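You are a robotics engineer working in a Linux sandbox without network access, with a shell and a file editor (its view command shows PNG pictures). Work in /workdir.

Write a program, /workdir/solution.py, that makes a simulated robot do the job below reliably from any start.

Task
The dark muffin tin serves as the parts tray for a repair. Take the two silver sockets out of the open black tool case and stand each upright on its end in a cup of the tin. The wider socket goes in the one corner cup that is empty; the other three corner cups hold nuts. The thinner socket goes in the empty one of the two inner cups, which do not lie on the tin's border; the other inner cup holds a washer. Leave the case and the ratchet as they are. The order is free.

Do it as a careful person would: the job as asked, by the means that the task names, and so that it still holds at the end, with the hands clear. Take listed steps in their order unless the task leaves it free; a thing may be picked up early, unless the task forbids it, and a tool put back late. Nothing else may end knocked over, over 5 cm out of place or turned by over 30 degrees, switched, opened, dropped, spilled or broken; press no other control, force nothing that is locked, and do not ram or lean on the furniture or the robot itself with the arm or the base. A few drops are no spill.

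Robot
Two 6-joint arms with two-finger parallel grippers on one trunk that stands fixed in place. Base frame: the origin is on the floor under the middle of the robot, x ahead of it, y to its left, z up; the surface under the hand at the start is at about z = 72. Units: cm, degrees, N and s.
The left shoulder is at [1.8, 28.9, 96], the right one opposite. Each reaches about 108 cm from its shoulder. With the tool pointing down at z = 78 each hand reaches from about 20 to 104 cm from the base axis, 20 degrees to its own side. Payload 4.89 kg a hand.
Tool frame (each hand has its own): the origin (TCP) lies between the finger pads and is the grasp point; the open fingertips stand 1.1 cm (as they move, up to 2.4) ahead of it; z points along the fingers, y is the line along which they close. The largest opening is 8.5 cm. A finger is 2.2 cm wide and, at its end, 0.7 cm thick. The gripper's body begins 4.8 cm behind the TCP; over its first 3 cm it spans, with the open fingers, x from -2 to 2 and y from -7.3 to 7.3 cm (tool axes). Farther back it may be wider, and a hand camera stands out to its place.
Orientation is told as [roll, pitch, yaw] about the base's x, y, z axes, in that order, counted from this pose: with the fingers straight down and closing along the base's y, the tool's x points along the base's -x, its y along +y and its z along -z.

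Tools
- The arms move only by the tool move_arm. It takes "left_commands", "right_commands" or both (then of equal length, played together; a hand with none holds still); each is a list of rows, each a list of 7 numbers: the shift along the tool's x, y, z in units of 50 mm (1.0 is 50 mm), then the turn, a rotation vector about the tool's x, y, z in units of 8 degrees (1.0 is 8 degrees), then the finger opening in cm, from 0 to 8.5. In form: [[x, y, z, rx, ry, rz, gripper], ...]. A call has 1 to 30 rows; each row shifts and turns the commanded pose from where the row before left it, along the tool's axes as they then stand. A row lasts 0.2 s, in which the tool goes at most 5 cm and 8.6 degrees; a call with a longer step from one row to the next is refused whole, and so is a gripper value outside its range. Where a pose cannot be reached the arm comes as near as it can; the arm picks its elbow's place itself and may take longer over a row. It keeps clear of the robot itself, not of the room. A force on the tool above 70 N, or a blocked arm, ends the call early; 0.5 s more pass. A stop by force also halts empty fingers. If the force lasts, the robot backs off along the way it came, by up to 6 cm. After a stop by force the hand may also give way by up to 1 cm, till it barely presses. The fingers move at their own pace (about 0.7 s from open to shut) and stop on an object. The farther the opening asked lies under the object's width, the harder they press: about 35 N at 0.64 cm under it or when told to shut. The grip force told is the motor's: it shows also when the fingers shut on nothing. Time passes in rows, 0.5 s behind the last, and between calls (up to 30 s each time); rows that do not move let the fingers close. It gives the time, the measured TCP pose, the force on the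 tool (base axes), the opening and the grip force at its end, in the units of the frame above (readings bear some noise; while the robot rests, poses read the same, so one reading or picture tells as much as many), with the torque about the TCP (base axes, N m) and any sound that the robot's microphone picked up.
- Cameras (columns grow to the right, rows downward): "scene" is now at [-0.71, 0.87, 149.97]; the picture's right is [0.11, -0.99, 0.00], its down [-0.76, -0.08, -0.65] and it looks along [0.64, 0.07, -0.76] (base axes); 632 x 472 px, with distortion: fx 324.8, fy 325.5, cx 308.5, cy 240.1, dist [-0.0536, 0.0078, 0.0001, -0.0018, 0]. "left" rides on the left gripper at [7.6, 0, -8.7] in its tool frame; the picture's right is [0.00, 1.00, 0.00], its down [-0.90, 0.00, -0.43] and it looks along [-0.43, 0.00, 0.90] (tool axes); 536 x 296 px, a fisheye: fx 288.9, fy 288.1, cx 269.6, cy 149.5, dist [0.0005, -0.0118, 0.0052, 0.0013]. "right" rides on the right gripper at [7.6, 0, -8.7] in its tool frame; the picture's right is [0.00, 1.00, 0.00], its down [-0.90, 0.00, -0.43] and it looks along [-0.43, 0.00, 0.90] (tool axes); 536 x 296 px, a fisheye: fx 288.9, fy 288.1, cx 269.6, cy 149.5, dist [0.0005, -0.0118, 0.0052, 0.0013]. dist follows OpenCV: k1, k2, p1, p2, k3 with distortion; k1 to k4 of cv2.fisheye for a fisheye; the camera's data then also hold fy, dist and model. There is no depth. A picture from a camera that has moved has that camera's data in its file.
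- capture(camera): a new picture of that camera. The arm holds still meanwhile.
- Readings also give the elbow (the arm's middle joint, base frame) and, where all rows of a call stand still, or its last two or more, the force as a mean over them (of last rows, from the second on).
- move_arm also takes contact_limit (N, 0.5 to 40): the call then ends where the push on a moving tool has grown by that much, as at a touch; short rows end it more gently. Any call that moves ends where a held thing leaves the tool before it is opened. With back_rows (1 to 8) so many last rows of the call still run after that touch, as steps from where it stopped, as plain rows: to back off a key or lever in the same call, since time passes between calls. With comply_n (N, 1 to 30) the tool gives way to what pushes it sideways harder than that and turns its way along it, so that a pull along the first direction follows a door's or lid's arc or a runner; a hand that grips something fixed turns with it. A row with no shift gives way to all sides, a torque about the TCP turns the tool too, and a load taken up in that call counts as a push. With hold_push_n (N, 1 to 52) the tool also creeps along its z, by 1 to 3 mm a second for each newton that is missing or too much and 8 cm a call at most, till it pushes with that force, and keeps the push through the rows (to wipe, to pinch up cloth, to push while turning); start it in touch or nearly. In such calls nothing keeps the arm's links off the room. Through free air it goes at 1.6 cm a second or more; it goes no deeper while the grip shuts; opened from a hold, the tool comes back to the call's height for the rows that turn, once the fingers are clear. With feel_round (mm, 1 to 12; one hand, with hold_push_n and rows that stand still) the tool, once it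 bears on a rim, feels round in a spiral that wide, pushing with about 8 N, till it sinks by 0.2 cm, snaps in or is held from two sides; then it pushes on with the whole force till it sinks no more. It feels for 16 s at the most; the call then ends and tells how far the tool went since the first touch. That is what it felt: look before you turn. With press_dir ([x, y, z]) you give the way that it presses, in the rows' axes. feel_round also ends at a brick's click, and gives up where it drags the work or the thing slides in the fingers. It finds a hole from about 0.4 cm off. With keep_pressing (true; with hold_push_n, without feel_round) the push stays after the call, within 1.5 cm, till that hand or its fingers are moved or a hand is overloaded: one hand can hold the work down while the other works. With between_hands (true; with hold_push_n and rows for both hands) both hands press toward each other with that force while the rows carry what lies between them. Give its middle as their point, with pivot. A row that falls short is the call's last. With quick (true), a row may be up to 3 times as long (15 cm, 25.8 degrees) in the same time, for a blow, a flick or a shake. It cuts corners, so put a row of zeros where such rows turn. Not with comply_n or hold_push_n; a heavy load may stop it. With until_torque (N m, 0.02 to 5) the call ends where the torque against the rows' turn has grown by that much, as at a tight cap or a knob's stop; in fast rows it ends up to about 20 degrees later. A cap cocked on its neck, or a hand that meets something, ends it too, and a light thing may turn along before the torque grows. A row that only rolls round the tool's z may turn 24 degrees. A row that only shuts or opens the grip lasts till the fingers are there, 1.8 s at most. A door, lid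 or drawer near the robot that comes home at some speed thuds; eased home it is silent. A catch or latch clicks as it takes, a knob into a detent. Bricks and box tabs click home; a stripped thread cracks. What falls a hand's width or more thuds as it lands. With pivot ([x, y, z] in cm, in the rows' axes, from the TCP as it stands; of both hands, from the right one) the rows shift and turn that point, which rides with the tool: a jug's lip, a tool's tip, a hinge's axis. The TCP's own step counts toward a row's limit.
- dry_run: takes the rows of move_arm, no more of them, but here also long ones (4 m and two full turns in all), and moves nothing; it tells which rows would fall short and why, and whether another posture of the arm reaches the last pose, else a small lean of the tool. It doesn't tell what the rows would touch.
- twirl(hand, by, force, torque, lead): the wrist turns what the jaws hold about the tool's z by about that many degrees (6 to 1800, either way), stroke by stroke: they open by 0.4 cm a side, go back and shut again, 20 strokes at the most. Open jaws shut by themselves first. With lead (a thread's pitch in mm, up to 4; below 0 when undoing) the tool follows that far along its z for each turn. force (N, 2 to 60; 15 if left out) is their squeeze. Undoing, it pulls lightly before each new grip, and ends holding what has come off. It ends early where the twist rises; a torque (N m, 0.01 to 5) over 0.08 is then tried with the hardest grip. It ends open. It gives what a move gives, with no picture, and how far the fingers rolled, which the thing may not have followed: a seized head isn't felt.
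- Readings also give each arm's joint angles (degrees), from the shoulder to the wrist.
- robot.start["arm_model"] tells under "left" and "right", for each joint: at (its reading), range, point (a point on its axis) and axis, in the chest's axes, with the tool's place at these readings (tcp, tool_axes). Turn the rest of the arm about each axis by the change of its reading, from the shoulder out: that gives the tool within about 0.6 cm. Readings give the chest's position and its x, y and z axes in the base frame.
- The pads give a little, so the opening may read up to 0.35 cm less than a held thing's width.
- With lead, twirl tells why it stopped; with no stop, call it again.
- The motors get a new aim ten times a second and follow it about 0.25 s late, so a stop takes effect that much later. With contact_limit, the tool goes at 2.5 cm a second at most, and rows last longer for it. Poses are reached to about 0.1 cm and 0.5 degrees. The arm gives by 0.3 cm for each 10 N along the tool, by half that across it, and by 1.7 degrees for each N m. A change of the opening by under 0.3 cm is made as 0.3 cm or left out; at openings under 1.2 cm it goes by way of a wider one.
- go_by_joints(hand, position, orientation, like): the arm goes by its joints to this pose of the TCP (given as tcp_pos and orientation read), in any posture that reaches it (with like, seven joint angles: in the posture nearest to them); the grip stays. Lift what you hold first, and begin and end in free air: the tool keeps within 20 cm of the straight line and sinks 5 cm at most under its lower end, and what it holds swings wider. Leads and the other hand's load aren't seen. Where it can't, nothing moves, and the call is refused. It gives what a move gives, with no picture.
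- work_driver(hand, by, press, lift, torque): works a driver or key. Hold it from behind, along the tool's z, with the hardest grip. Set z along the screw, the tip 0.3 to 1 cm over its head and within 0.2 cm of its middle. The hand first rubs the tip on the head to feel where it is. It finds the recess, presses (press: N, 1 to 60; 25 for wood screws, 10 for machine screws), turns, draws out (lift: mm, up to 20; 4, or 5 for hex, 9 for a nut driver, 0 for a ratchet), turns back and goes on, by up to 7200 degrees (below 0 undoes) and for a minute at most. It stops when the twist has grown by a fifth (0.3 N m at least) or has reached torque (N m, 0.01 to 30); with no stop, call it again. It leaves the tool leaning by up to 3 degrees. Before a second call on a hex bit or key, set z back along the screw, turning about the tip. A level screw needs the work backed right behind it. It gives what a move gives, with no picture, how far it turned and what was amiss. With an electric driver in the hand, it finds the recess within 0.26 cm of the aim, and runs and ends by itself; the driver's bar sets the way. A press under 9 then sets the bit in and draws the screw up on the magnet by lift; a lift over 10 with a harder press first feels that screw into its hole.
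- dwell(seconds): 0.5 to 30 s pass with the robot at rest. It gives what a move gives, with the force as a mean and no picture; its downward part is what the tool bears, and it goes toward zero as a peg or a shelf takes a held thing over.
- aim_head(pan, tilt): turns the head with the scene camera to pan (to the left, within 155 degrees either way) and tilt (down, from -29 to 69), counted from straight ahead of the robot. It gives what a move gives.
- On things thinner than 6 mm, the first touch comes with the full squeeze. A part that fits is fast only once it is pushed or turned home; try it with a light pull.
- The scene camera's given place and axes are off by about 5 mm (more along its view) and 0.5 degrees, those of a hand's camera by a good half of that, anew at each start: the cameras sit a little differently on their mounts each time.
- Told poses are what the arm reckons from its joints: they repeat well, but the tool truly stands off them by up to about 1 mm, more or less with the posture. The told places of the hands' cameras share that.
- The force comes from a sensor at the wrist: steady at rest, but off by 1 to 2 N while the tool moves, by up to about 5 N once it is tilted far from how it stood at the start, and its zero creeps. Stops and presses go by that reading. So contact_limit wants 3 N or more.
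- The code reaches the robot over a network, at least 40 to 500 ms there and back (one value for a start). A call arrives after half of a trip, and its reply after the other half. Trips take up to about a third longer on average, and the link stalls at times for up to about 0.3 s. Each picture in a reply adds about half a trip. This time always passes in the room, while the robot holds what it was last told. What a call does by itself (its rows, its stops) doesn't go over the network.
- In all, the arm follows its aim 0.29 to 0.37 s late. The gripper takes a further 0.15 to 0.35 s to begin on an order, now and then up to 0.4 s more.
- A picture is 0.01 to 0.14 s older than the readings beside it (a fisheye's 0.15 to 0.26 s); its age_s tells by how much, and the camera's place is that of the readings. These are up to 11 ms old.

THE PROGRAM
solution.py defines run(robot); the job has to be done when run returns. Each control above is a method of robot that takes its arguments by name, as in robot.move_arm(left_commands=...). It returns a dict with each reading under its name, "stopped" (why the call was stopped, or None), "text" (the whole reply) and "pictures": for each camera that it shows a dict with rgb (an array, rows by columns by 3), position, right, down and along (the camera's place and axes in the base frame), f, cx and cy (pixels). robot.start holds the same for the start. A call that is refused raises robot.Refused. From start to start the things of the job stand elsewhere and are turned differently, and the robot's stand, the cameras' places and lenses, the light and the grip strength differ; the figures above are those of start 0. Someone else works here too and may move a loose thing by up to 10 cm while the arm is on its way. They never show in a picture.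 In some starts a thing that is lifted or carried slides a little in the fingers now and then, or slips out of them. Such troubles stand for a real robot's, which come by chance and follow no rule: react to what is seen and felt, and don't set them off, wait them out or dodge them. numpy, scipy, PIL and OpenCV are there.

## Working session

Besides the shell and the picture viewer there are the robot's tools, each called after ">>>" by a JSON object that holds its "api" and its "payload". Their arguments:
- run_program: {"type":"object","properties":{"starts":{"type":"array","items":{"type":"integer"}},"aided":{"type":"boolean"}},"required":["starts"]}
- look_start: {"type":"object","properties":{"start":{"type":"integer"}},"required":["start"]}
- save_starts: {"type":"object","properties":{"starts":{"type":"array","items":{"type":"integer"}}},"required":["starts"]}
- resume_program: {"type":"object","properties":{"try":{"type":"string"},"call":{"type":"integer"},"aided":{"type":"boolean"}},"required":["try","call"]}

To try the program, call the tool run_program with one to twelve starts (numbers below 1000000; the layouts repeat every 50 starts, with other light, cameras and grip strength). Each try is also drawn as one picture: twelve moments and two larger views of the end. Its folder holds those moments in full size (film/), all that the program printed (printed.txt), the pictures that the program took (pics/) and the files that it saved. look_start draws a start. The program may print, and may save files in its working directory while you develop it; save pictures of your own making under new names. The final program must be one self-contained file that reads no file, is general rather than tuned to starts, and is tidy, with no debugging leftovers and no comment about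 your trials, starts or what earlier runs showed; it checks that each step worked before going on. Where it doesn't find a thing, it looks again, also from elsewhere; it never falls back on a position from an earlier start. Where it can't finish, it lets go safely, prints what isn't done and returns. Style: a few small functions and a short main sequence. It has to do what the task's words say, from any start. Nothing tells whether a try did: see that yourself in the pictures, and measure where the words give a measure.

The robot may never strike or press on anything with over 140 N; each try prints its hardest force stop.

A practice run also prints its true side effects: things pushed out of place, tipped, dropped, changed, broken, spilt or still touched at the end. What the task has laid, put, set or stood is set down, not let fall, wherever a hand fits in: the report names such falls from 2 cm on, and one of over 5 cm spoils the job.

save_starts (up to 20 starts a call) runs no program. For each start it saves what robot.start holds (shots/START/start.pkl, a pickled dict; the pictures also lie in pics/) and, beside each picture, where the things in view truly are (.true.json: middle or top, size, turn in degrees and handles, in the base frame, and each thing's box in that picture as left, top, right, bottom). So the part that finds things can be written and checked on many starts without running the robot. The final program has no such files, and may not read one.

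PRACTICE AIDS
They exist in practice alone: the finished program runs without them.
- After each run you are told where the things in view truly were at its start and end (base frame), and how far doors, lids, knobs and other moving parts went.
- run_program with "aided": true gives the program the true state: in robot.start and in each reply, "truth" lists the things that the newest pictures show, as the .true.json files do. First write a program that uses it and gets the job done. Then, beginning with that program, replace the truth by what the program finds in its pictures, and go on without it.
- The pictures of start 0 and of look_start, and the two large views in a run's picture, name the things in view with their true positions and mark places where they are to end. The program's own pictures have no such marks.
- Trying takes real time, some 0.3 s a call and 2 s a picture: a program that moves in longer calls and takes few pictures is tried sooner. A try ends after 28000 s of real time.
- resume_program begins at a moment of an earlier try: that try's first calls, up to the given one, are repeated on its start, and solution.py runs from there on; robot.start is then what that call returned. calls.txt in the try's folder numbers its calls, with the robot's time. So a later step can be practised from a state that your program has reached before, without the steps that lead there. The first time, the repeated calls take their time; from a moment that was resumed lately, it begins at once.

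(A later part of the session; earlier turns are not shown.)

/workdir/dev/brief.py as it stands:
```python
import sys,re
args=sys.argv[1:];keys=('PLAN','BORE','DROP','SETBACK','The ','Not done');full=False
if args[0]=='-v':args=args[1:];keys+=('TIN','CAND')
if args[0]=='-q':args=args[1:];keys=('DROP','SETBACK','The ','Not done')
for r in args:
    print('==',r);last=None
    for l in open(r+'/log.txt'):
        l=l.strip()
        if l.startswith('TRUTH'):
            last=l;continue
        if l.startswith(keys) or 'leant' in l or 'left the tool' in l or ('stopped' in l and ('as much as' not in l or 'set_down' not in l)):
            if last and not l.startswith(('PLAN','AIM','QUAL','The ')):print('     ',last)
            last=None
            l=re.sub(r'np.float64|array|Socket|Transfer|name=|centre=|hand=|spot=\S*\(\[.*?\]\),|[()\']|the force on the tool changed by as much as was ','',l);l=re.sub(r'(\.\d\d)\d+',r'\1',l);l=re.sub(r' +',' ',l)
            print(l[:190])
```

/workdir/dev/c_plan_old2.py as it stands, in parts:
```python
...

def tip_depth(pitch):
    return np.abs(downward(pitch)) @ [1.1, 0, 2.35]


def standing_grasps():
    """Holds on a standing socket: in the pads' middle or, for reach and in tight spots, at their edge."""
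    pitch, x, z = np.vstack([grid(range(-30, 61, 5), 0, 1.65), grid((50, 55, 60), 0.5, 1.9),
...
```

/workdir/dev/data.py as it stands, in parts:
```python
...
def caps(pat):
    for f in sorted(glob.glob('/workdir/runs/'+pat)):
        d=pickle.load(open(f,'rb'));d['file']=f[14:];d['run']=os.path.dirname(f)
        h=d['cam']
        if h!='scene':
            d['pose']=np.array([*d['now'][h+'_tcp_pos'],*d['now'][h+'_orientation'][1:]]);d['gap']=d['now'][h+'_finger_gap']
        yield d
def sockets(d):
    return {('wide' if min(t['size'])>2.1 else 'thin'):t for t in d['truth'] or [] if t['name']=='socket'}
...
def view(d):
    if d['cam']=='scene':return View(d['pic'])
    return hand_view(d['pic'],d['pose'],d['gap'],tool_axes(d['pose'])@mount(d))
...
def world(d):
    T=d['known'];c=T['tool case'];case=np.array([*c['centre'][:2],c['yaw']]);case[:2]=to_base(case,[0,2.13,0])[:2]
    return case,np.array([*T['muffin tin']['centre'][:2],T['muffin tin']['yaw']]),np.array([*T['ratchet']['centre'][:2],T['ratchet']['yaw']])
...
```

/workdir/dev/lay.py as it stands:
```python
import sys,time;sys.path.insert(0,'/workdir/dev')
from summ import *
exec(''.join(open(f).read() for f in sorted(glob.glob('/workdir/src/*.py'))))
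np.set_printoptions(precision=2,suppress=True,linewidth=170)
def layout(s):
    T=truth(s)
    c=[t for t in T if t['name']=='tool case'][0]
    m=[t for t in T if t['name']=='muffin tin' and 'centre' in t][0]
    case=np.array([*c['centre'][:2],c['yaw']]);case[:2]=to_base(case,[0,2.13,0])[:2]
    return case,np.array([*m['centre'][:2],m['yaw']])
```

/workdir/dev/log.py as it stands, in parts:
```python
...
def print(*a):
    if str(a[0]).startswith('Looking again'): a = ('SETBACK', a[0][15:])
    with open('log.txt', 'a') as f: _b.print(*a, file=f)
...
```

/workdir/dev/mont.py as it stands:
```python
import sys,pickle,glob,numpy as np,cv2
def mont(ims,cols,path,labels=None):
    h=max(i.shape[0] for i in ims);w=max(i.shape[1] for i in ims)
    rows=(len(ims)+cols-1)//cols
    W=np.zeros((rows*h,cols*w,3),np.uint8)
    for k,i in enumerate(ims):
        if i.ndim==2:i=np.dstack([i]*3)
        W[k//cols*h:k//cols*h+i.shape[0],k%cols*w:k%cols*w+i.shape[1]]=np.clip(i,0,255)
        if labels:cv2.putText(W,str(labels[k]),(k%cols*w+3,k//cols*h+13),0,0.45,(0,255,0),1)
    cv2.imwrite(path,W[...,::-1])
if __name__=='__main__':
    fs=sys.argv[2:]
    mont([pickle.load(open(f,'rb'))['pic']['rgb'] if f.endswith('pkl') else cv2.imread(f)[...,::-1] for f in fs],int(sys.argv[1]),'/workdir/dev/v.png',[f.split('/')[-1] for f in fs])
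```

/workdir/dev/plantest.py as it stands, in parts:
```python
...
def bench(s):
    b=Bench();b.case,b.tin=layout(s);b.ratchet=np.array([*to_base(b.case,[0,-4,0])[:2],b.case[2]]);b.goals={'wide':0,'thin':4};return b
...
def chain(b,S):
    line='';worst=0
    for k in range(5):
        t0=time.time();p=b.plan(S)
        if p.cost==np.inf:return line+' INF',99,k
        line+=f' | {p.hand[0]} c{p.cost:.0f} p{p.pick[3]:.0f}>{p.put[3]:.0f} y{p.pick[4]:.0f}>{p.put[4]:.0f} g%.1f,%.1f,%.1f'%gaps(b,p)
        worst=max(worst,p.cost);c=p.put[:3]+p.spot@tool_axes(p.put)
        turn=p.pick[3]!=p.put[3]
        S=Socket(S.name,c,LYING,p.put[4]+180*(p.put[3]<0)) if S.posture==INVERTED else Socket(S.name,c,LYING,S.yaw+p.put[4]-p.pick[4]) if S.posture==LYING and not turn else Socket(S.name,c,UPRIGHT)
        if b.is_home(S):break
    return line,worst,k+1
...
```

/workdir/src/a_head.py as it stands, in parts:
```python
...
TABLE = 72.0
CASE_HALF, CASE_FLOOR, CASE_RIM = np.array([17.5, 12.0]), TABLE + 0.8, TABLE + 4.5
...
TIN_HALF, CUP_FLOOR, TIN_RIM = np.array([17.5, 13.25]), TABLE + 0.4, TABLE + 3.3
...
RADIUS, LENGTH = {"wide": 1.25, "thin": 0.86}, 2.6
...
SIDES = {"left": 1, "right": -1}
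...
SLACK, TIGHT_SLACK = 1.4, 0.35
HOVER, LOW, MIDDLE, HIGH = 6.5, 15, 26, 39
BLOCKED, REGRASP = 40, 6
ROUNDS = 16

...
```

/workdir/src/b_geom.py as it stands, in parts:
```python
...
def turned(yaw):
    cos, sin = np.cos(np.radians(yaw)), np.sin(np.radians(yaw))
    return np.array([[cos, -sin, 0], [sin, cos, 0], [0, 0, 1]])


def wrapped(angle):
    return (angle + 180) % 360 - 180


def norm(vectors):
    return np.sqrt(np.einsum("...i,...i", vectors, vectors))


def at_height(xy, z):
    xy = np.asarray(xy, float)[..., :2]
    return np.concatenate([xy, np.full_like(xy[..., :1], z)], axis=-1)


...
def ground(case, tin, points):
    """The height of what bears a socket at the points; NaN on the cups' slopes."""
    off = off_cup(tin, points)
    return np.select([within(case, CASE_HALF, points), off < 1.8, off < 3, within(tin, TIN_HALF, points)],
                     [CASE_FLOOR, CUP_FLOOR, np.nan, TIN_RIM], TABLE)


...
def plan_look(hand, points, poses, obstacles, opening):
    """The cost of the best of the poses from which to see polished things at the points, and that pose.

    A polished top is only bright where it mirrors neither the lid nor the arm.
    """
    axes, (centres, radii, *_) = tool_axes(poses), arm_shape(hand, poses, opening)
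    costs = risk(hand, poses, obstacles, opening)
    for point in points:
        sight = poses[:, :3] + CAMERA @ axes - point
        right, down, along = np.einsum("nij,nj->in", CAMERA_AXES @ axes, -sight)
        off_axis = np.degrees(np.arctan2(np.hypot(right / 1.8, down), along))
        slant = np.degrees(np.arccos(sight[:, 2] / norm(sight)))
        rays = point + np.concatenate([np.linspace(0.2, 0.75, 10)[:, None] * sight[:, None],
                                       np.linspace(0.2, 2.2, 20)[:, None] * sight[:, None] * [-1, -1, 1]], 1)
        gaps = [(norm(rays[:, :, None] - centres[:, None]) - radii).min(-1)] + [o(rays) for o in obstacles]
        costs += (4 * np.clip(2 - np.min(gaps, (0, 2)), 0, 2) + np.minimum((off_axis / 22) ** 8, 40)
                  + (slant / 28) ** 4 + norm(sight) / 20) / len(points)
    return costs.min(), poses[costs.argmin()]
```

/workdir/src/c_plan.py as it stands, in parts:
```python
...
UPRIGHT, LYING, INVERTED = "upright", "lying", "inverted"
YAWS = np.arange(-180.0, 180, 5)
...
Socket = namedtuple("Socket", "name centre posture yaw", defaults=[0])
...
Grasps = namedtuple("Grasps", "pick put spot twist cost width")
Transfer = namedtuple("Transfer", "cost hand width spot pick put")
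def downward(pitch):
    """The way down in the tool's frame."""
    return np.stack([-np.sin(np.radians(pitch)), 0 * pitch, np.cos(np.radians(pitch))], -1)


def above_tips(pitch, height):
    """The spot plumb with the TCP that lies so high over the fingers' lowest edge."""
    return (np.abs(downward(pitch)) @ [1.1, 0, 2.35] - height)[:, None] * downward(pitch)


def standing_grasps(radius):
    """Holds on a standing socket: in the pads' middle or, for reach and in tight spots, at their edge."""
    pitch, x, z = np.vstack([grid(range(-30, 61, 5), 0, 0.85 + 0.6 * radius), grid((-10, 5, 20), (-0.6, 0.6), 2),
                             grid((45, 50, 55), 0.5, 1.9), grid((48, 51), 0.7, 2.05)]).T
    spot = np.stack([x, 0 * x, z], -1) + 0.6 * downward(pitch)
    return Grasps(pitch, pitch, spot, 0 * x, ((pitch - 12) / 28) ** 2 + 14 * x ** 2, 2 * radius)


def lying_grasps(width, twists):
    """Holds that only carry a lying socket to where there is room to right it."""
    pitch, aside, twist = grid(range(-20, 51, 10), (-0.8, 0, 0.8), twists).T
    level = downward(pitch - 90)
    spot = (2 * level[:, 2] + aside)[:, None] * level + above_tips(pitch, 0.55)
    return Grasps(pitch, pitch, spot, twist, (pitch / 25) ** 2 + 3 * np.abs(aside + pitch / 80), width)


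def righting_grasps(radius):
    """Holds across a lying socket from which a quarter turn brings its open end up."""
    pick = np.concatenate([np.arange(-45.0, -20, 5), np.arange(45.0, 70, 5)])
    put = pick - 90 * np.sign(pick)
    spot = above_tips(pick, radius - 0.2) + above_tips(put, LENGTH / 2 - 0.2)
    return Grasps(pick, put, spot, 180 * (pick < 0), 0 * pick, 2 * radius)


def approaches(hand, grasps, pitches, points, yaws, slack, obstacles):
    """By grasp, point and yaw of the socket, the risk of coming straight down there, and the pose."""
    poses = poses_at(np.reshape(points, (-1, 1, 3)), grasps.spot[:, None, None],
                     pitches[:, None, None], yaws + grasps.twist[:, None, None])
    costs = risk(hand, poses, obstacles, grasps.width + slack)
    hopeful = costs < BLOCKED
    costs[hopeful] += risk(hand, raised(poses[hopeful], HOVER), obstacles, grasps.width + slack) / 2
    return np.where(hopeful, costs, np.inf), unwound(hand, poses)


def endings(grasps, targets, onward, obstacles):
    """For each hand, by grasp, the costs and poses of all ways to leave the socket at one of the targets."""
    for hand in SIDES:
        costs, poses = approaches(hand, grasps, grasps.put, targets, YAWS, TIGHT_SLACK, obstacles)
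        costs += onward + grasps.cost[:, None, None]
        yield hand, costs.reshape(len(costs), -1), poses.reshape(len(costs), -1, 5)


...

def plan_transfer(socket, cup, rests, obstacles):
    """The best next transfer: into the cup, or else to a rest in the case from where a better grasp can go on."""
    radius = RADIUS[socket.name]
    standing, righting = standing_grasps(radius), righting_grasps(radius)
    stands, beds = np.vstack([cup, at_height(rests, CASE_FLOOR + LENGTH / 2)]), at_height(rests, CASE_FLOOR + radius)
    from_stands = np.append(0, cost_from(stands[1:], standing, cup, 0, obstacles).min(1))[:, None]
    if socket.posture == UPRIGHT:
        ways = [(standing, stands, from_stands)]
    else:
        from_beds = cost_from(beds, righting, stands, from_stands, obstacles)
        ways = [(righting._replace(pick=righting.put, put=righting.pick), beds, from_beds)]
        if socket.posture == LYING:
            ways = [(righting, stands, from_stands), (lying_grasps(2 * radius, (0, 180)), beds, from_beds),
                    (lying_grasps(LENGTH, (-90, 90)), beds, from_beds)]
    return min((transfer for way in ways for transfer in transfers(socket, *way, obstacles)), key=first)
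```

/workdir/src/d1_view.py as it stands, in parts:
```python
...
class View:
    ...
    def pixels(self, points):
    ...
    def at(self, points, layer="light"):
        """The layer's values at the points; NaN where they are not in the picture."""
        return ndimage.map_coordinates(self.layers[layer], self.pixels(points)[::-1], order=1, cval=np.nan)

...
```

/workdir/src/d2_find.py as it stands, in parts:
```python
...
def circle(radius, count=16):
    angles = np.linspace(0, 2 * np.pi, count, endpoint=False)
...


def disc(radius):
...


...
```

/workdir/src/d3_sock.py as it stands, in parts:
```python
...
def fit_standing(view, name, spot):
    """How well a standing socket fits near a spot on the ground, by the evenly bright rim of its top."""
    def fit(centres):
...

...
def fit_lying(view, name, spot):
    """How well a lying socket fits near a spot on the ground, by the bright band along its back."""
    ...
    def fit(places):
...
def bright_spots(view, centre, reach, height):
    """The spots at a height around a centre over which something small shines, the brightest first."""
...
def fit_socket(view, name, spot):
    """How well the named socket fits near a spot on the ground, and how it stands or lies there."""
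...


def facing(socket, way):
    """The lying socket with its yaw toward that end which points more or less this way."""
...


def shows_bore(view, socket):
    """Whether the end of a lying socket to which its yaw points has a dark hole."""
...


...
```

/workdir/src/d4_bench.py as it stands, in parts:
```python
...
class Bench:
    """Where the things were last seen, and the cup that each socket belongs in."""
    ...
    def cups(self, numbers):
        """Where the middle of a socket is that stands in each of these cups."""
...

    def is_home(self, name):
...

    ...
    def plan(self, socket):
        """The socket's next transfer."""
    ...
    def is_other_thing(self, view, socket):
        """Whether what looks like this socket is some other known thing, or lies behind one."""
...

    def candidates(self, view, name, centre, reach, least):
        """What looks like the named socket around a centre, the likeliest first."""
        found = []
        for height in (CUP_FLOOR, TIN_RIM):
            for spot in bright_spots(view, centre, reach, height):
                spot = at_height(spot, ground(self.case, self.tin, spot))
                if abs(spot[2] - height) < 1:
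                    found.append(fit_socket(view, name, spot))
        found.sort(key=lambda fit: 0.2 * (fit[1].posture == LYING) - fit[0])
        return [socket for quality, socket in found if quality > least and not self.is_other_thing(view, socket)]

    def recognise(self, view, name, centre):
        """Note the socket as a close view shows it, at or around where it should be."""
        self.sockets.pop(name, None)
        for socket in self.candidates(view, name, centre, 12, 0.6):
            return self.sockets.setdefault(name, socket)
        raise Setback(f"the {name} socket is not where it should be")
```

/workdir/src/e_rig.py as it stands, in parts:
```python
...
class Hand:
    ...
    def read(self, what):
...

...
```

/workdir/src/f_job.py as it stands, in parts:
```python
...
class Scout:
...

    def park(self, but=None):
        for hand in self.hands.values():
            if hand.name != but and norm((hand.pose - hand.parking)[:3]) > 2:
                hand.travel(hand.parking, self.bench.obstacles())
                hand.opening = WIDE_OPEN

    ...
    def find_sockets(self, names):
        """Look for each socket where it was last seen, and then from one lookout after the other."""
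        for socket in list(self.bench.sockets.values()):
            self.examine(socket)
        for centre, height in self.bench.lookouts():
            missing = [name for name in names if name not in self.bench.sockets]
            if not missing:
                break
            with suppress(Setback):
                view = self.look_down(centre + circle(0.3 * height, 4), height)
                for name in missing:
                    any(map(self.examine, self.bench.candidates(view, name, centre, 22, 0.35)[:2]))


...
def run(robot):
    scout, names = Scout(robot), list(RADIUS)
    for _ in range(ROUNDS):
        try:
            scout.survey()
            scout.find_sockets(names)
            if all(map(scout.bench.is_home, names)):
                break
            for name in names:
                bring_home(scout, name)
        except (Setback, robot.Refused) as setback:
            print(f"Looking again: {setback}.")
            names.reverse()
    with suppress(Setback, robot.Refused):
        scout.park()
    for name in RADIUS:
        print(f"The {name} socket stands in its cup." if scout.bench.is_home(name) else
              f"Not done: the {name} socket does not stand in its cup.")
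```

```bash
cd /workdir && python - <<'E'
p='dev/brief.py';s=open(p).read()
s=s.replace("print(l[:190])","""l=re.sub(r'posture=|, the commanded.*|; the comm.*|socket |\\[move_on, |\\[pick_up, |stopped in row|hand: the held thing|width=','',l).replace(' ,',',').replace('. ]',']').replace('[ ','[').replace('.,',',').replace(', ',' ');l=re.sub(r'(\\.\\d)\\d',r'\\1',l)
            if 'left the tool' in l and 'SETBACK' in l:continue
            if 'left the tool' in l:l='SLIP '+l[:60]
            if l.startswith('BORE'):print(l[5],end=' ');continue
            print(l[:170])""")
open(p,'w').write(s)
E
python dev/brief.py runs/015_start{83,84} | uniq
```

```text
== runs/015_start83
PLAN wide [87.2 2.7 74.1 ] upright yaw=0 cost=5.4 right 2.5 pick=[86.8 3.0 76.2 20 140] put=[66.0 -16.8 75.8 20 140] 5.8s
      TRUTH wide [87.6, 8.7, 74.1] -81.0 tilt 0
SETBACK the wide is not in the fingers.
PLAN thin [84.2 21.4 74.1 ] upright yaw=0 cost=2.0 left 1.7 pick=[83.8 21.8 75.9 20 135] put=[74.7 -24.6 75.5 20 105] 5.9s
SLIP 188.5 take rise] l 9 [83.8 21.8 80.9] [0.0 20.2 134.7] F [-0
      TRUTH thin [83.7, 18.6, 73.6] 24.0 tilt 90
SETBACK the thin is not in the fingers.
PLAN wide [87.6 8.6 74.1 ] upright yaw=0 cost=5.4 left 2.5 pick=[87.3 8.5 76.2 -10 10] put=[66.3 -16.9 75.8 -10 10] 5.8s
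      TRUTH wide [66.8, -17.1, 73.7] -82.0 tilt 0
F PLAN thin [83.5 18.5 73.6] lying yaw=293.0 cost=14.6 left 2.6 pick=[83.5 18.5 75.4 0 23] put=[81.8 24.3 75.4 0 -0] 16.5s
      TRUTH thin [81.9, 24.3, 73.6] 0.0 tilt 90
F PLAN thin [81.9 24.2 73.6] lying yaw=272.0 cost=8.5 left 1.7 pick=[81.9 22.9 75.5 -40 92] put=[84.1 8.3 75.3 50 110] 17.5s
      TRUTH thin [84.7, 6.7, 80.6] 43.0 tilt 1
SLIP 365.4 set_down] l 14 [84.1 8.3 79.0] [-0.3 50.4 110.0] F [0.
PLAN thin [84.8 6.9 74.1 ] upright yaw=0 cost=1.4 right 1.7 pick=[84.7 6.5 76.0 15 -110] put=[74.9 -25.2 75.6 15 -110] 8.3s
SLIP 400.8 take rise] r 9 [84.6 6.5 81.4] [0.0 14.9 -109.7] F [-0
      TRUTH thin [82.4, 8.0, 73.6] 81.0 tilt 90
SETBACK the thin is not in the fingers.
T PLAN thin [82.4 7.9 73.6] lying yaw=348.0 cost=15.2 left 1.7 pick=[82.4 7.9 75.4 0 -12] put=[83.2 15.4 75.4 0 -95] 17.9s
      TRUTH thin [83.2, 15.5, 73.6] -5.0 tilt 90
F PLAN thin [83 15.4 73.6] lying yaw=84.0 cost=14.6 left 2.6 pick=[83 15.4 75.4 0 -6] put=[83.9 10.9 75.4 0 15] 15.8s
      TRUTH thin [83.8, 10.9, 73.6] 15.0 tilt 90
T PLAN thin [83.6 10.8 73.6] lying yaw=108.0 cost=8.7 left 1.7 pick=[83.1 12.2 75.3 50 108] put=[81.7 22.6 75.5 -40 90] 16.5s
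PLAN thin [81.7 24.4 74.1 ] upright yaw=0 cost=1.7 left 1.7 pick=[81.5 24.7 76.0 15 125] put=[74.7 -24.8 75.6 15 115] 7.6s
The wide stands in its cup.
The thin stands in its cup.
== runs/015_start84
PLAN wide [86.4 -3.7 74.1 ] upright yaw=0 cost=5.3 right 2.5 pick=[86.1 -3.3 76.2 20 125] put=[66.1 -21.6 75.8 20 125] 5.8s
SLIP 123.9 take rise] r 9 [86.1 -3.3 81.0] [-0.1 19.6 124.8] F [0
      TRUTH wide [89.7, -1.1, 74.0] -51.0 tilt 90
SETBACK the wide is not in the fingers.
PLAN thin [87.2 15.1 74.1 ] upright yaw=0 cost=2.7 right 1.7 pick=[86.9 14.7 75.9 25 -130] put=[74.4 -30.4 75.5 25 -130] 6.4s
      TRUTH thin [74.8, -30.0, 80.1] -99.0 tilt 0
SLIP 199.1 set_down] r 14 [74.4 -30.3 79.1] [0.4 24.8 -129.7] F [
      TRUTH thin [74.8, -30.0, 73.7] -107.0 tilt 0
F PLAN wide [89.3 -0.8 74.0] lying yaw=39.0 cost=27.3 right 2.5 pick=[87.9 -1.9 76.0 30 -141] put=[84.5 3.0 76.0 30 -90] 14.9s
      TRUTH wide [84.7, 4.9, 74.0] -2.0 tilt 90
F PLAN wide [84.3 4.8 74.0] lying yaw=88.0 cost=12.0 left 2.5 pick=[84.3 6.0 75.5 -40 -92] put=[84.6 12.4 75.3 50 -105] 14.9s
      TRUTH wide [84.5, 4.8, 74.0] 0.0 tilt 90
SLIP 304.4 take rise] l 9 [84.4 6.1 79.4] [0.0 -40.2 -90.1] F [-0
      TRUTH wide [84.5, 4.5, 74.0] -1.0 tilt 90
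SETBACK the wide is not in the fingers.
T PLAN wide [84.0 4.5 74.0] lying yaw=90.0 cost=11.8 left 2.5 pick=[84.0 5.7 75.5 -40 -90] put=[84.7 12.5 75.3 50 -105] 19.6s
PLAN wide [85.1 14.1 74.1 ] upright yaw=0 cost=4.7 left 2.5 pick=[84.9 13.9 76.2 10 -125] put=[66.4 -22.2 75.8 10 -130] 7.8s
SLIP 430.9 take rise] l 9 [85.0 13.8 82.8] [-0.1 10.2 -125.0] F [
      TRUTH wide [85.4, 13.7, 74.1] -60.0 tilt 0
SETBACK the wide is not in the fingers.
PLAN wide [85.3 13.7 74.1 ] upright yaw=0 cost=4.7 left 2.5 pick=[85.1 13.5 76.2 10 -125] put=[66.5 -22.0 75.8 10 -125] 7.3s
SLIP 506.2 take rise] l 9 [85.2 13.5 82.3] [0.1 9.8 -125.0] F [-1
      TRUTH wide [81.9, 9.6, 74.0] -38.0 tilt 90
SETBACK the wide is not in the fingers.
F PLAN wide [81.6 9.6 74.0] lying yaw=233.0 cost=18.0 left 2.6 pick=[81.6 9.6 75.8 0 -37] put=[84.9 9.5 75.8 0 -20] 17.2s
SLIP 596.3 take rise] l 9 [81.7 9.7 82.4] [0.0 -0.1 -38.1] F [-1.
      TRUTH wide [82.1, 13.7, 74.0] 149.0 tilt 90
SETBACK the wide is not in the fingers.
T PLAN wide [81.8 13.8 74.0] lying yaw=240.0 cost=18.1 left 2.6 pick=[81.8 13.8 75.8 0 -30] put=[84.8 9.3 75.8 0 -20] 17.4s
SLIP 689.5 take rise] l 9 [81.7 13.8 81.0] [-0.1 -0.1 -29.0] F [-
      TRUTH wide [82.1, 16.8, 74.0] 155.0 tilt 90
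SETBACK the wide is not in the fingers.
F PLAN wide [81.8 16.8 74.0] lying yaw=246.0 cost=18.6 left 2.6 pick=[81.8 16.8 75.8 0 -24] put=[85.0 9.8 75.8 0 -15] 14.4s
SLIP 771.1 take rise] l 9 [81.8 17.0 82.3] [0.1 -0.2 -23.9] F [-1
      TRUTH wide [91.1, 14.2, 74.0] 165.0 tilt 90
SETBACK the wide is not in the fingers.
F PLAN wide [91 14.4 74.0] lying yaw=256.0 cost=22.4 left 2.6 pick=[89.5 14.7 76.0 -20 -14] put=[83.5 9.9 76.0 -20 -20] 17.3s
      TRUTH wide [85.3, 9.3, 74.0] 160.0 tilt 90
T PLAN wide [85.0 9.4 74.0] lying yaw=246.0 cost=12.1 left 2.5 pick=[84.4 8.1 75.3 50 -114] put=[84.5 6.2 75.5 -40 -85] 16.0s
PLAN wide [84.6 4.8 74.1 ] upright yaw=0 cost=4.7 left 2.5 pick=[84.5 4.6 76.2 10 -125] put=[66.3 -22.2 75.8 10 -125] 8.3s
The wide stands in its cup.
The thin stands in its cup.
```

```bash
cd /workdir && cat > dev/miss.py <<'E'
exec(open('dev/data.py').read())
import re
ims=[];L=[]
for r in sys.argv[1:]:
    lines=open(r+'/log.txt').read().split('\n');cap=None
    for i,l in enumerate(lines):
        if l.startswith('    cap'):cap=l.split()
        if l.startswith('CAND []') and ('lookpast' in cap[3]):
            d=next(caps(r[5:]+'/cap_%03d*'%int(cap[1])));v=view(d);im=(255*(d['pic']['rgb']/255)**.6).astype(np.uint8).copy()
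            for n in RADIUS:
                t=d['known'].get(n)
                if t:u,w=v.pixels(np.array(t['centre']));cv2.circle(im,(int(u),int(w)),40,(255,0,0),1)
            ims.append(im);L.append(d['file'][4:40])
mont(ims[:12],3,'dev/v.png',L);print(L)
E
python dev/miss.py runs/015_*; grep -B2 BORE runs/015_start83/log.txt | grep cap
```

```text
['start75/cap_016_right_moveon-pickup-', 'start87/cap_081_right_moveon-pickup-', 'start87/cap_097_right_moveon-pickup-', 'start87/cap_117_right_moveon-pickup-']
    cap 26 left moveon-lookalong
    cap 29 left moveon-lookalong
    cap 38 right moveon-lookalong
    cap 41 left moveon-lookalong
    cap 44 left moveon-lookalong
```

View /workdir/dev/v.png

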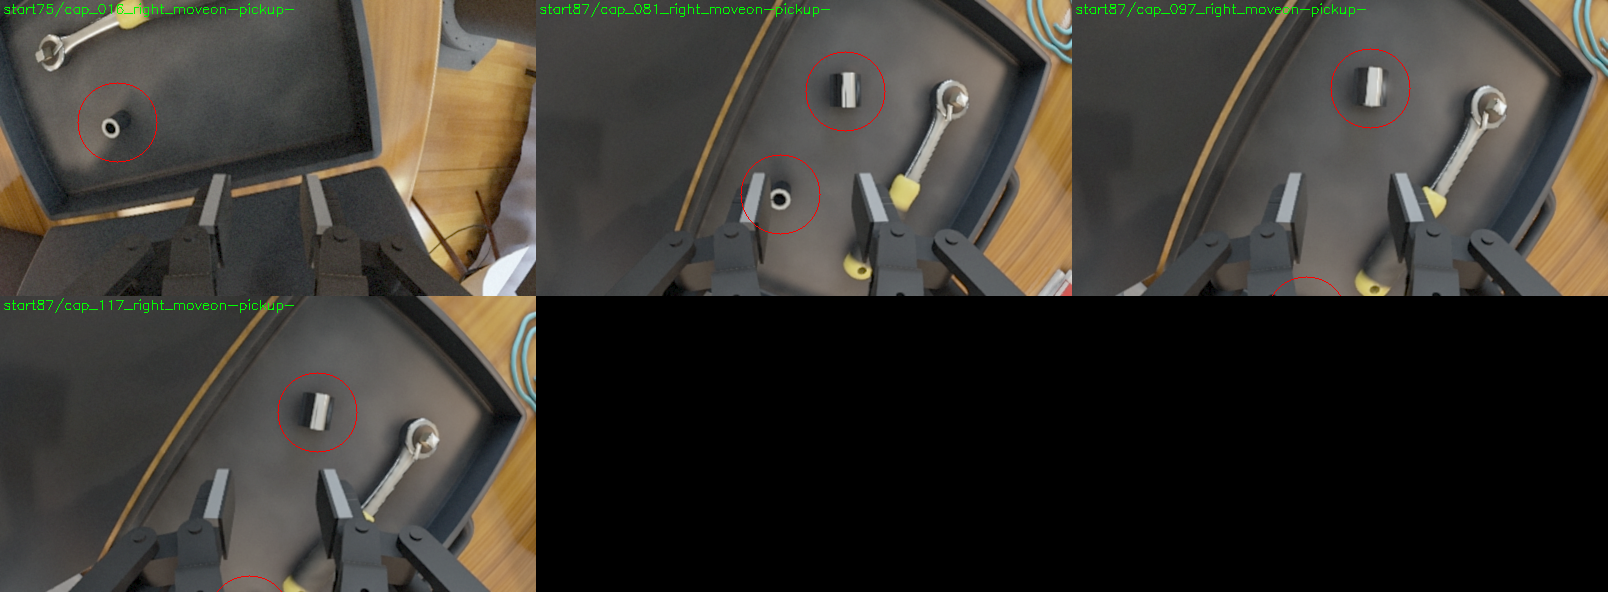

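```bash
cd /workdir && cat > dev/t9.py <<'E'
exec(open('dev/data.py').read())
for pat,n in (('015_start75/cap_016*','thin'),('015_start87/cap_081*','wide'),('015_start87/cap_097*','wide'),('015_start87/cap_117*','wide')):
    d=next(caps(pat));v=view(d);c=np.array(d['known'][n]['centre'])
    b=Bench();b.case,b.tin,b.ratchet=world(d);b.goals={'wide':0,'thin':4}
    for spot in bright_spots(v,c,12,CUP_FLOOR):
        if norm((spot-c)[:2])<3:
            spot=at_height(spot,CASE_FLOOR)
            print(spot-c,[fit_standing(v,k,spot) for k in RADIUS],fit_lying(v,n,spot),b.is_other_thing(v,fit_socket(v,n,spot)[1]))
    print()
E
python dev/t9.py
```

```text
[ 0.5   0.25 -1.3 ] [(np.float32(-0.15601903), Socket(name='wide', centre=array([82.46, 19.66, 74.1 ]), posture='inverted', yaw=0)), (np.float32(0.8960251), Socket(name='thin', centre=array([80.61, 19.26, 74.1 ]), posture='upright', yaw=0))] (np.float32(-0.032680713), Socket(name='thin', centre=array([82.02, 18.55, 73.66]), posture='lying', yaw=np.float64(65.0))) False

[ 0.    0.25 -1.2 ] [(np.float32(-0.6169019), Socket(name='wide', centre=array([69.13, 23.36, 74.1 ]), posture='inverted', yaw=0)), (np.float32(-0.07569246), Socket(name='thin', centre=array([70.95, 23.4 , 74.1 ]), posture='inverted', yaw=0))] (np.float32(0.5994402), Socket(name='wide', centre=array([69.18, 21.7 , 74.05]), posture='lying', yaw=np.float64(127.0))) False

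[ 0.    0.25 -1.2 ] [(np.float32(-0.65421903), Socket(name='wide', centre=array([69.52, 22.94, 74.1 ]), posture='upright', yaw=0)), (np.float32(-0.07141563), Socket(name='thin', centre=array([70.88, 23.19, 74.1 ]), posture='inverted', yaw=0))] (np.float32(0.58393496), Socket(name='wide', centre=array([68.97, 21.48, 74.05]), posture='lying', yaw=np.float64(128.0))) False

[ 0.    0.25 -1.2 ] [(np.float32(-0.6883004), Socket(name='wide', centre=array([70.09, 21.47, 74.1 ]), posture='upright', yaw=0)), (np.float32(-0.06177236), Socket(name='thin', centre=array([70.95, 21.97, 74.1 ]), posture='inverted', yaw=0))] (np.float32(0.5908265), Socket(name='wide', centre=array([69.42, 21.52, 74.05]), posture='lying', yaw=np.float64(129.0))) False
```

```bash
cd /workdir && cat > dev/t4.py <<'E'
exec(open('dev/data.py').read())
# quality of true lying sockets and of phantoms in close views
TL=[];PH=[];imsT=[];imsP=[];n=0
def crop(d,v,c):
    u,x=v.pixels(c);k=int(800/norm(v.position-c));im=cv2.getRectSubPix(d['pic']['rgb'],(2*k,2*k),(u,x))
    return cv2.resize((255*(im/255)**.6).astype(np.uint8),(130,130),interpolation=cv2.INTER_CUBIC)
for d in caps(sys.argv[1]):
    if d['cam']=='scene' or d['pose'][2]>92 or 'aim' in d['tag'] or 'along' in d['tag'] or len(d['known'])<5:continue
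    v=view(d);b=Bench();b.case,b.tin,b.ratchet=world(d);b.goals={'wide':0,'thin':4};n+=1
    for name,t in sockets(d).items():
        c=np.array(t['centre'])
        if 80<t['tilt']<100 and norm(v.position-c)<28 and not np.isnan(v.at(c+circle(2))).any() and norm((v.position-c)[:2])<13:
            q,S=fit_lying(v,name,c-[0,0,RADIUS[name]]);e=(S.centre-c)@turned(t['yaw']+90)
            TL.append((q,abs(e[0]),abs(e[1]),abs(wrapped(2*(S.yaw-t['yaw']-90))/2)));imsT.append(crop(d,v,c))
    if len(sys.argv)>2 and n%int(sys.argv[2])==0:
        al=v.axes[2];mid=v.position+al*(73-v.position[2])/al[2]
        for name in RADIUS:
            for S in b.candidates(v,name,mid,14,0.45):
                if min(norm(S.centre-d['known'][k]['centre']) for k in RADIUS if k in d['known'])>2.5:
                    PH.append((fit_socket(v,name,at_height(S.centre,ground(b.case,b.tin,S.centre)))[0],S.posture[0]+name[0]+' %.0f'%S.centre[2]));imsP.append(crop(d,v,S.centre))
TL=np.array(TL);print(n,len(TL));print(np.percentile(TL,[0,5,25,50,75,95,100],axis=0))
o=np.argsort(TL[:,0])[:12].tolist()+np.argsort(-TL[:,2])[:12].tolist();p=np.argsort([-x[0] for x in PH])[:36];print(len(PH))
mont([imsT[i] for i in o]+[imsP[i] for i in p],12,'dev/v.png',['%.2f e%.1f'%(TL[i,0],TL[i,2]) for i in o]+['%.2f %s'%PH[i] for i in p])
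E
time python dev/t4.py '01[035]*/cap*' 2
```

```text
479 124
[[0.34 0.   0.01 0.  ]
 [0.58 0.02 0.03 0.  ]
 [0.78 0.06 0.1  0.  ]
 [0.85 0.1  0.16 1.  ]
 [0.9  0.15 0.25 2.  ]
 [0.95 0.25 0.42 3.  ]
 [0.98 0.29 0.62 6.  ]]
8
real	4m27.838s
user	4m25.830s
sys	0m0.851s
```

View /workdir/dev/v.png

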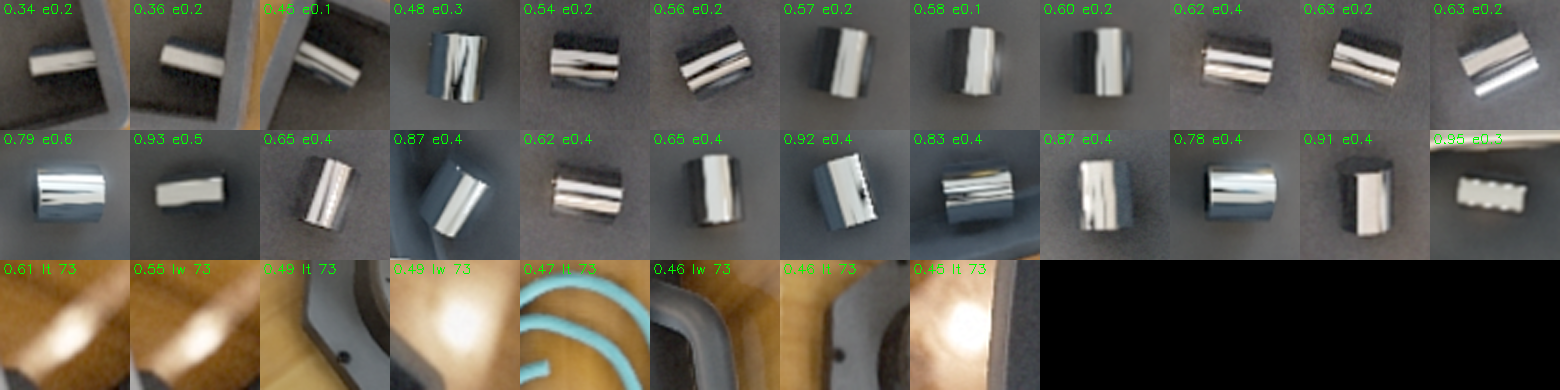

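```bash
cd /workdir && cat > dev/t8.py <<'E'
exec(open('dev/data.py').read())
ims=[];L=[]
for d in caps(sys.argv[1]):
    v=view(d);al=v.axes[2]
    T=[(norm(np.cross(np.array(t['centre'])-v.position,al)),n,t) for n,t in sockets(d).items() if 70<t['tilt']<110]
    if not T:print('none',d['file']);continue
    _,n,t=min(T,key=first);c=np.array(t['centre']);s=v.position-c
    q,S=fit_lying(v,n,c-[0,0,RADIUS[n]])
    if q<.6:S=Socket(n,c,LYING,t['yaw']+90)
    S=facing(S,s)
    f=disc(.9*RADIUS[n])[:,::-1]+[1.3,0,0];P=S.centre+f[f[:,2]<.4*RADIUS[n]]@turned(S.yaw).T
    w=v.at(P,'white')
    u,x=v.pixels(c);k=int(650/norm(s));im=cv2.getRectSubPix(d['pic']['rgb'],(2*k,2*k),(u,x))
    ims.append(cv2.resize((255*(im/255)**.6).astype(np.uint8),(130,130),interpolation=cv2.INTER_CUBIC));L.append((np.ptp(np.percentile(w,(12,70))),q,shows_bore(v,S)))
o=np.argsort([l[0] for l in L]);mont([ims[i] for i in o],12,'dev/v.png',['%.2f q%.1f %d'%L[i] for i in o])
E
python dev/t8.py '015*/cap*along*'
```

```text
(no output)
```

View /workdir/dev/v.png

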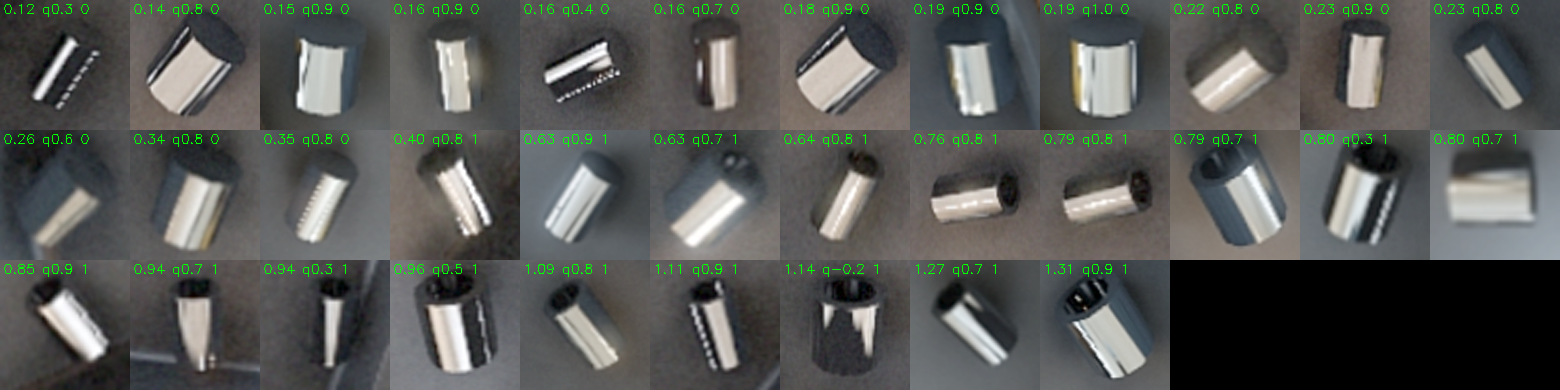

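```bash
cd /workdir && cp -r src /tmp/src_015 && python - <<'E'
p='src/c_plan.py';s=open(p).read()
a=s.index('def above_tips');b=s.index('def standing_grasps')
s=s[:a]+'''def tip_depth(pitch):
    """How far the fingers' lowest edge lies under the TCP."""
    return np.abs(downward(pitch)) @ [1.1, 0, 2.35]


'''+s[b:]
s=s.replace("* level + above_tips(pitch, 0.55)","* level + (tip_depth(pitch) - 0.55)[:, None] * downward(pitch)")
a=s.index('def righting_grasps');b=s.index('def approaches')
s=s[:a]+'''def righting_grasps(radius):
    """Holds across a lying socket that swing its open end up, so far that it settles upright when let go."""
    pick = np.concatenate([np.arange(-45.0, 0, 5), np.arange(25.0, 60, 5)])
    put = pick - np.sign(pick) * (90 - 0.55 * np.degrees(np.arctan2(2 * radius, LENGTH)))
    pitches = np.column_stack([pick, put])
    depths = tip_depth(pitches) - [radius - 0.2, LENGTH / 2 - 0.4]
    spot = np.einsum("nij,nj->ni", np.linalg.pinv(downward(pitches)), depths)
    return Grasps(pick, put, spot, 180 * (pick < 0), 0 * pick, 2 * radius)


'''+s[b:]
a=s.index('def endings');b=s.index('def plan_transfer')
s=s[:a]+'''def endings(hand, grasps, targets, onward, obstacles):
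    """By grasp, the costs and poses of all ways to leave the socket at one of the targets."""
    costs, poses = approaches(hand, grasps, grasps.put, targets, YAWS, TIGHT_SLACK, obstacles)
    return (costs + onward).reshape(len(costs), -1) + grasps.cost[:, None], poses.reshape(len(costs), -1, 5)


def cost_from(points, grasps, targets, onward, obstacles):
    """By point and yaw, the cost of taking a socket up again there and going on by way of the targets."""
    return REGRASP + np.min([approaches(hand, grasps, grasps.pick, points, YAWS, SLACK, obstacles)[0]
                             + endings(hand, grasps, targets, onward, obstacles)[0].min(1)[:, None, None]
                             for hand in SIDES], (0, 1))


def transfers(socket, grasps, targets, onward, obstacles):
    """Each hand's cheapest transfers of the socket to one of the targets, with roomy and with tight fingers."""
    yaws = socket.yaw if socket.posture == LYING else YAWS
    for hand in SIDES:
        put_costs, puts = endings(hand, grasps, targets, onward, obstacles)
        for slack, extra in ((SLACK, 0), (TIGHT_SLACK, 3)):
            costs, picks = approaches(hand, grasps, grasps.pick, socket.centre, yaws, slack, obstacles)
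            costs = costs + put_costs[:, :, None] + np.abs(picks[..., 4] - puts[:, :, None, 4]) / 300 + extra
            grasp, put, pick = np.unravel_index(costs.argmin(), costs.shape)
            yield Transfer(costs.min(), hand, grasps.width, grasps.spot[grasp], picks[grasp, 0, pick], puts[grasp, put])


'''+s[b:]
s=s.replace("[(righting._replace(pick=righting.put, put=righting.pick), beds, from_beds)]","[(righting._replace(pick=righting.put, put=righting.pick, twist=righting.twist + 180), beds, from_beds)]")
open(p,'w').write(s)
p='src/a_head.py';s=open(p).read()
s=s.replace("BLOCKED, REGRASP = 40, 6\nROUNDS = 16","BLOCKED, REGRASP = 40, 8\nROUNDS, TIME_ALLOWED = 60, 5400")
open(p,'w').write(s)
p='src/b_geom.py';s=open(p).read()
s=s.replace("np.linspace(0.2, 0.75, 10)","np.linspace(0.13, 0.75, 11)")
open(p,'w').write(s)
p='src/d4_bench.py';s=open(p).read()
a=s.index('    def candidates');b=s.index('    def recognise')
s=s[:a]+'''    def candidates(self, view, name, centre, reach, least):
        """What looks like the named socket around a centre, the likeliest first; glare on the table may deceive."""
        found = []
        for height in (CUP_FLOOR, TIN_RIM):
            for spot in bright_spots(view, centre, reach, height):
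                spot = at_height(spot, ground(self.case, self.tin, spot))
                if abs(spot[2] - height) < 1:
                    quality, socket = fit_socket(view, name, spot)
                    found.append((quality - 0.17 * (spot[2] == TABLE), socket))
        found.sort(key=lambda fit: 0.2 * (fit[1].posture == LYING) - fit[0])
        return [socket for quality, socket in found if quality > least and not self.is_other_thing(view, socket)]

'''+s[b:]
s=s.replace("centre, 12, 0.6)","centre, 16, 0.45)")
open(p,'w').write(s)
p='src/f_job.py';s=open(p).read()
s=s.replace("centre, 22, 0.35)","centre, 22, 0.28)")
s=s.replace("if all(map(scout.bench.is_home, names)):","if all(map(scout.bench.is_home, names)) or scout.clock() > TIME_ALLOWED:")
s=s.replace('''    def park(self''','''    def clock(self):
        return max(hand.readings["t"] for hand in self.hands.values())

    def park(self''')
open(p,'w').write(s)
p='dev/plantest.py';s=open(p).read()
s=s.replace("p.put[4]+180*(p.put[3]<0)","p.put[4]+180*(p.put[3]>0)")
open(p,'w').write(s)
E
(timeout 560 python dev/plantest.py l 0 1 2 3 4 5 6 7 8 9 > /tmp/a.txt & timeout 560 python dev/plantest.py l 20 21 22 23 24 25 26 27 28 37 > /tmp/b.txt; wait); cat /tmp/a.txt /tmp/b.txt | sed 's/ g[-0-9.,]*//g'
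```

```text
Traceback (most recent call last):
  File "/workdir/dev/plantest.py", line 30, in <module>
    line,worst,n=chain(b,S)
                 ~~~~~^^^^^
  File "/workdir/dev/plantest.py", line 16, in chain
    if b.is_home(S):break
       ~~~~~~~~~^^^
  File "<string>", line 666, in is_home
TypeError: unhashable type: 'numpy.ndarray'
Traceback (most recent call last):
  File "/workdir/dev/plantest.py", line 30, in <module>
    line,worst,n=chain(b,S)
                 ~~~~~^^^^^
  File "/workdir/dev/plantest.py", line 10, in chain
    t0=time.time();p=b.plan(S)
                     ~~~~~~^^^
  File "<string>", line 699, in plan
Setback: no hand can bring the wide socket to its cup
```

```bash
cd /workdir && python - <<'E'
p='dev/plantest.py';s=open(p).read()
s=s.replace("""        t0=time.time();p=b.plan(S)
        if p.cost==np.inf:return line+' INF',99,k
""","""        t0=time.time()
        try:p=b.plan(S)
        except Setback:return line+' INF',99,k
        if k==0:line+='%.0fs'%(time.time()-t0)
""").replace("if b.is_home(S):break","if S.posture==UPRIGHT and norm(c-b.cups(b.goals[S.name]))<1:break")
open(p,'w').write(s)
p='src/c_plan.py';s=open(p).read()
a=s.index('def transfers');b=s.index('def plan_transfer')
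s=s[:a]+'''def transfers(socket, grasps, targets, onward, obstacles):
    """Each hand's cheapest transfer of the socket to one of the targets; the fingers may have to go in tight."""
    yaws = socket.yaw if socket.posture == LYING else YAWS
    for hand in SIDES:
        (roomy, picks), (tight, _) = (approaches(hand, grasps, grasps.pick, socket.centre, yaws, slack, obstacles)
                                      for slack in (SLACK, TIGHT_SLACK))
        pick_costs = np.minimum(roomy, tight + 3)
        rows = np.argsort(pick_costs.min((1, 2)) + grasps.cost)[:16]
        best, picks = Grasps(*(field[rows] for field in grasps[:-1]), grasps.width), picks[rows]
        put_costs, puts = endings(hand, best, targets, onward, obstacles)
        costs = pick_costs[rows] + put_costs[:, :, None] + np.abs(picks[..., 4] - puts[:, :, None, 4]) / 300
        row, put, pick = np.unravel_index(costs.argmin(), costs.shape)
        yield Transfer(costs.min(), hand, best.width, best.spot[row], picks[row, 0, pick], puts[row, put])


'''+s[b:]
open(p,'w').write(s)
E
(timeout 560 python dev/plantest.py l 0 1 2 3 4 5 6 7 8 9 > /tmp/a.txt & timeout 560 python dev/plantest.py l 20 21 22 23 24 25 26 27 28 37 > /tmp/b.txt; wait); cat /tmp/a.txt /tmp/b.txt | sed 's/ g[-0-9.,]*//g'
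```

```text
0 wide [12.6  8.6] 49 10s | l c28 p-20>-20 y-102>-155 | l c15 p50>-16 y-155>30
0 thin [-8.7  0.9] 83 11s | l c19 p0>0 y-68>55 | l c11 p40>-32 y55>20 | r c3 p15>15 y-115>-115
1 wide [15.2  7.3] 4  INF
1 thin [-4.4  7.2] -33 8s | l c10 p50>-22 y-131>-80 | r c2 p10>10 y-100>-100
2 wide [11.   4.3] -86 9s | r c28 p40>40 y187>195 | r c13 p50>-16 y-75>-75
2 thin [-4.8  3.8] -160 9s | r c11 p-25>47 y23>-45 | r c1 p15>15 y-20>-20
3 wide [2.9 7.7] -149 11s | l c16 p50>-16 y120>50
3 thin [-9.4  8.6] -122 12s | l c11 p45>-27 y147>45 | r c1 p15>15 y-115>-115
4 wide [12.4  9.1] 160 10s | l c26 p40>40 y-16>35 | r c12 p50>-16 y-55>-55
4 thin [-12.3   7. ] -117 10s | r c19 p-20>52 y157>-60 | r c2 p20>20 y-30>-30
5 wide [7.8 5. ] 110 8s | l c28 p20>20 y24>95 | l c17 p-10>56 y95>70 | r c7 p20>20 y-40>-40
5 thin [-2.9  9.1] -164 8s | l c38 p30>30 y20>25 | r c12 p55>-17 y-65>-65
6 wide [14.  -4.2] 14 10s | l c25 p-10>-10 y-6>-20 | r c14 p-20>46 y160>170 | r c5 p20>20 y-95>-95
6 thin [0.1 7.2] 65 10s | r c23 p-20>-20 y45>-20 | r c11 p-25>47 y160>175 | r c2 p20>20 y-95>-95
7 wide [12.2  4.9] 45 12s | l c20 p0>0 y2>-50 | l c12 p50>-16 y-140>-35
7 thin [-7.9  3.5] 116 9s | l c18 p0>0 y-107>-30 | l c10 p55>-17 y60>-40
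8 wide [7.8 0.6] -62 6s | l c19 p-10>56 y23>100 | l c5 p20>20 y120>100
8 thin [-2.1  9.1] -46 7s | l c30 p30>30 y129>120 | l c11 p45>-27 y-150>-95 | r c1 p10>10 y-95>-95
9 wide [13.8 -0.6] 133 9s | l c33 p20>20 y-53>30 | r c12 p50>-16 y-60>-60
9 thin [-7.5  2.6] 151 8s | r c19 p40>-32 y-125>95 | r c2 p15>15 y25>25
20 wide [15.2  9.6] -79  INF
20 thin [-9.9  9.7] 175 12s | l c22 p-20>-20 y-17>-0 | l c10 p55>-17 y90>40
21 wide [12.2 -1.1] 101 10s | l c21 p0>0 y-152>-40 | l c12 p50>-16 y50>10
21 thin [-6.8  9.3] -140 10s | l c31 p40>40 y147>120 | l c12 p-25>47 y-150>30 | r c3 p15>15 y190>155
22 wide [8.3 0.8] -48 14s | l c21 p10>10 y27>65 | l c11 p50>-16 y-115>-115
22 thin [-4.   9.5] 20 14s | l c22 p-20>-20 y5>-25 | l c9 p55>-17 y-115>-100
23 wide [10.7  5.8] 70 9s | l c54 p30>30 y33>-35 | r c14 p-20>46 y-125>-110 | r c5 p10>10 y-90>-90
23 thin [-2.6  9.3] -102 9s | r c11 p40>-32 y-49>65 | r c1 p15>15 y-90>-90
24 wide [14.4  1.3] -61 11s | l c25 p10>10 y46>30 | r c13 p50>-16 y120>110
24 thin [-11.    9.7] -149 12s | l c32 p-20>-20 y-42>-55 | l c13 p40>-32 y35>-150 | r c5 p-20>-20 y15>20
25 wide [13.1  3.9] -122 9s | r c24 p45>-21 y-109>-105
25 thin [3.  8.4] 103  INF
26 wide [1.  7.9] -3 11s | l c29 p-10>-10 y-101>-95 | r c20 p50>-16 y175>130
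26 thin [-0.4  9.4] -119 10s | l c27 p-20>52 y-127>5 | r c10 p-20>-20 y25>25
27 wide [14.7  9.6] 71 7s | l c73 p50>50 y78>25 | l c17 p-10>56 y25>25 | l c7 p20>20 y30>135
27 thin [-7.6  0.9] -108 9s | l c16 p-20>52 y-101>20 | r c6 p25>25 y190>140
28 wide [13.6  5.1] 127 7s | l c74 p50>50 y-155>-95 | r c14 p-25>41 y-5>-55 | r c5 p10>10 y-35>-35
28 thin [-4.3  4.2] 162 7s | r c17 p-20>52 y-30>-60 | r c2 p10>10 y-40>-40
37 wide [11.3  0.7] 73 7s | l c25 p10>10 y-4>105 | l c15 p-20>46 y105>75 | r c5 p20>20 y-15>-15
37 thin [-3.4  9.9] -157 8s | l c30 p40>40 y36>35 | r c11 p55>-17 y-55>-55
```

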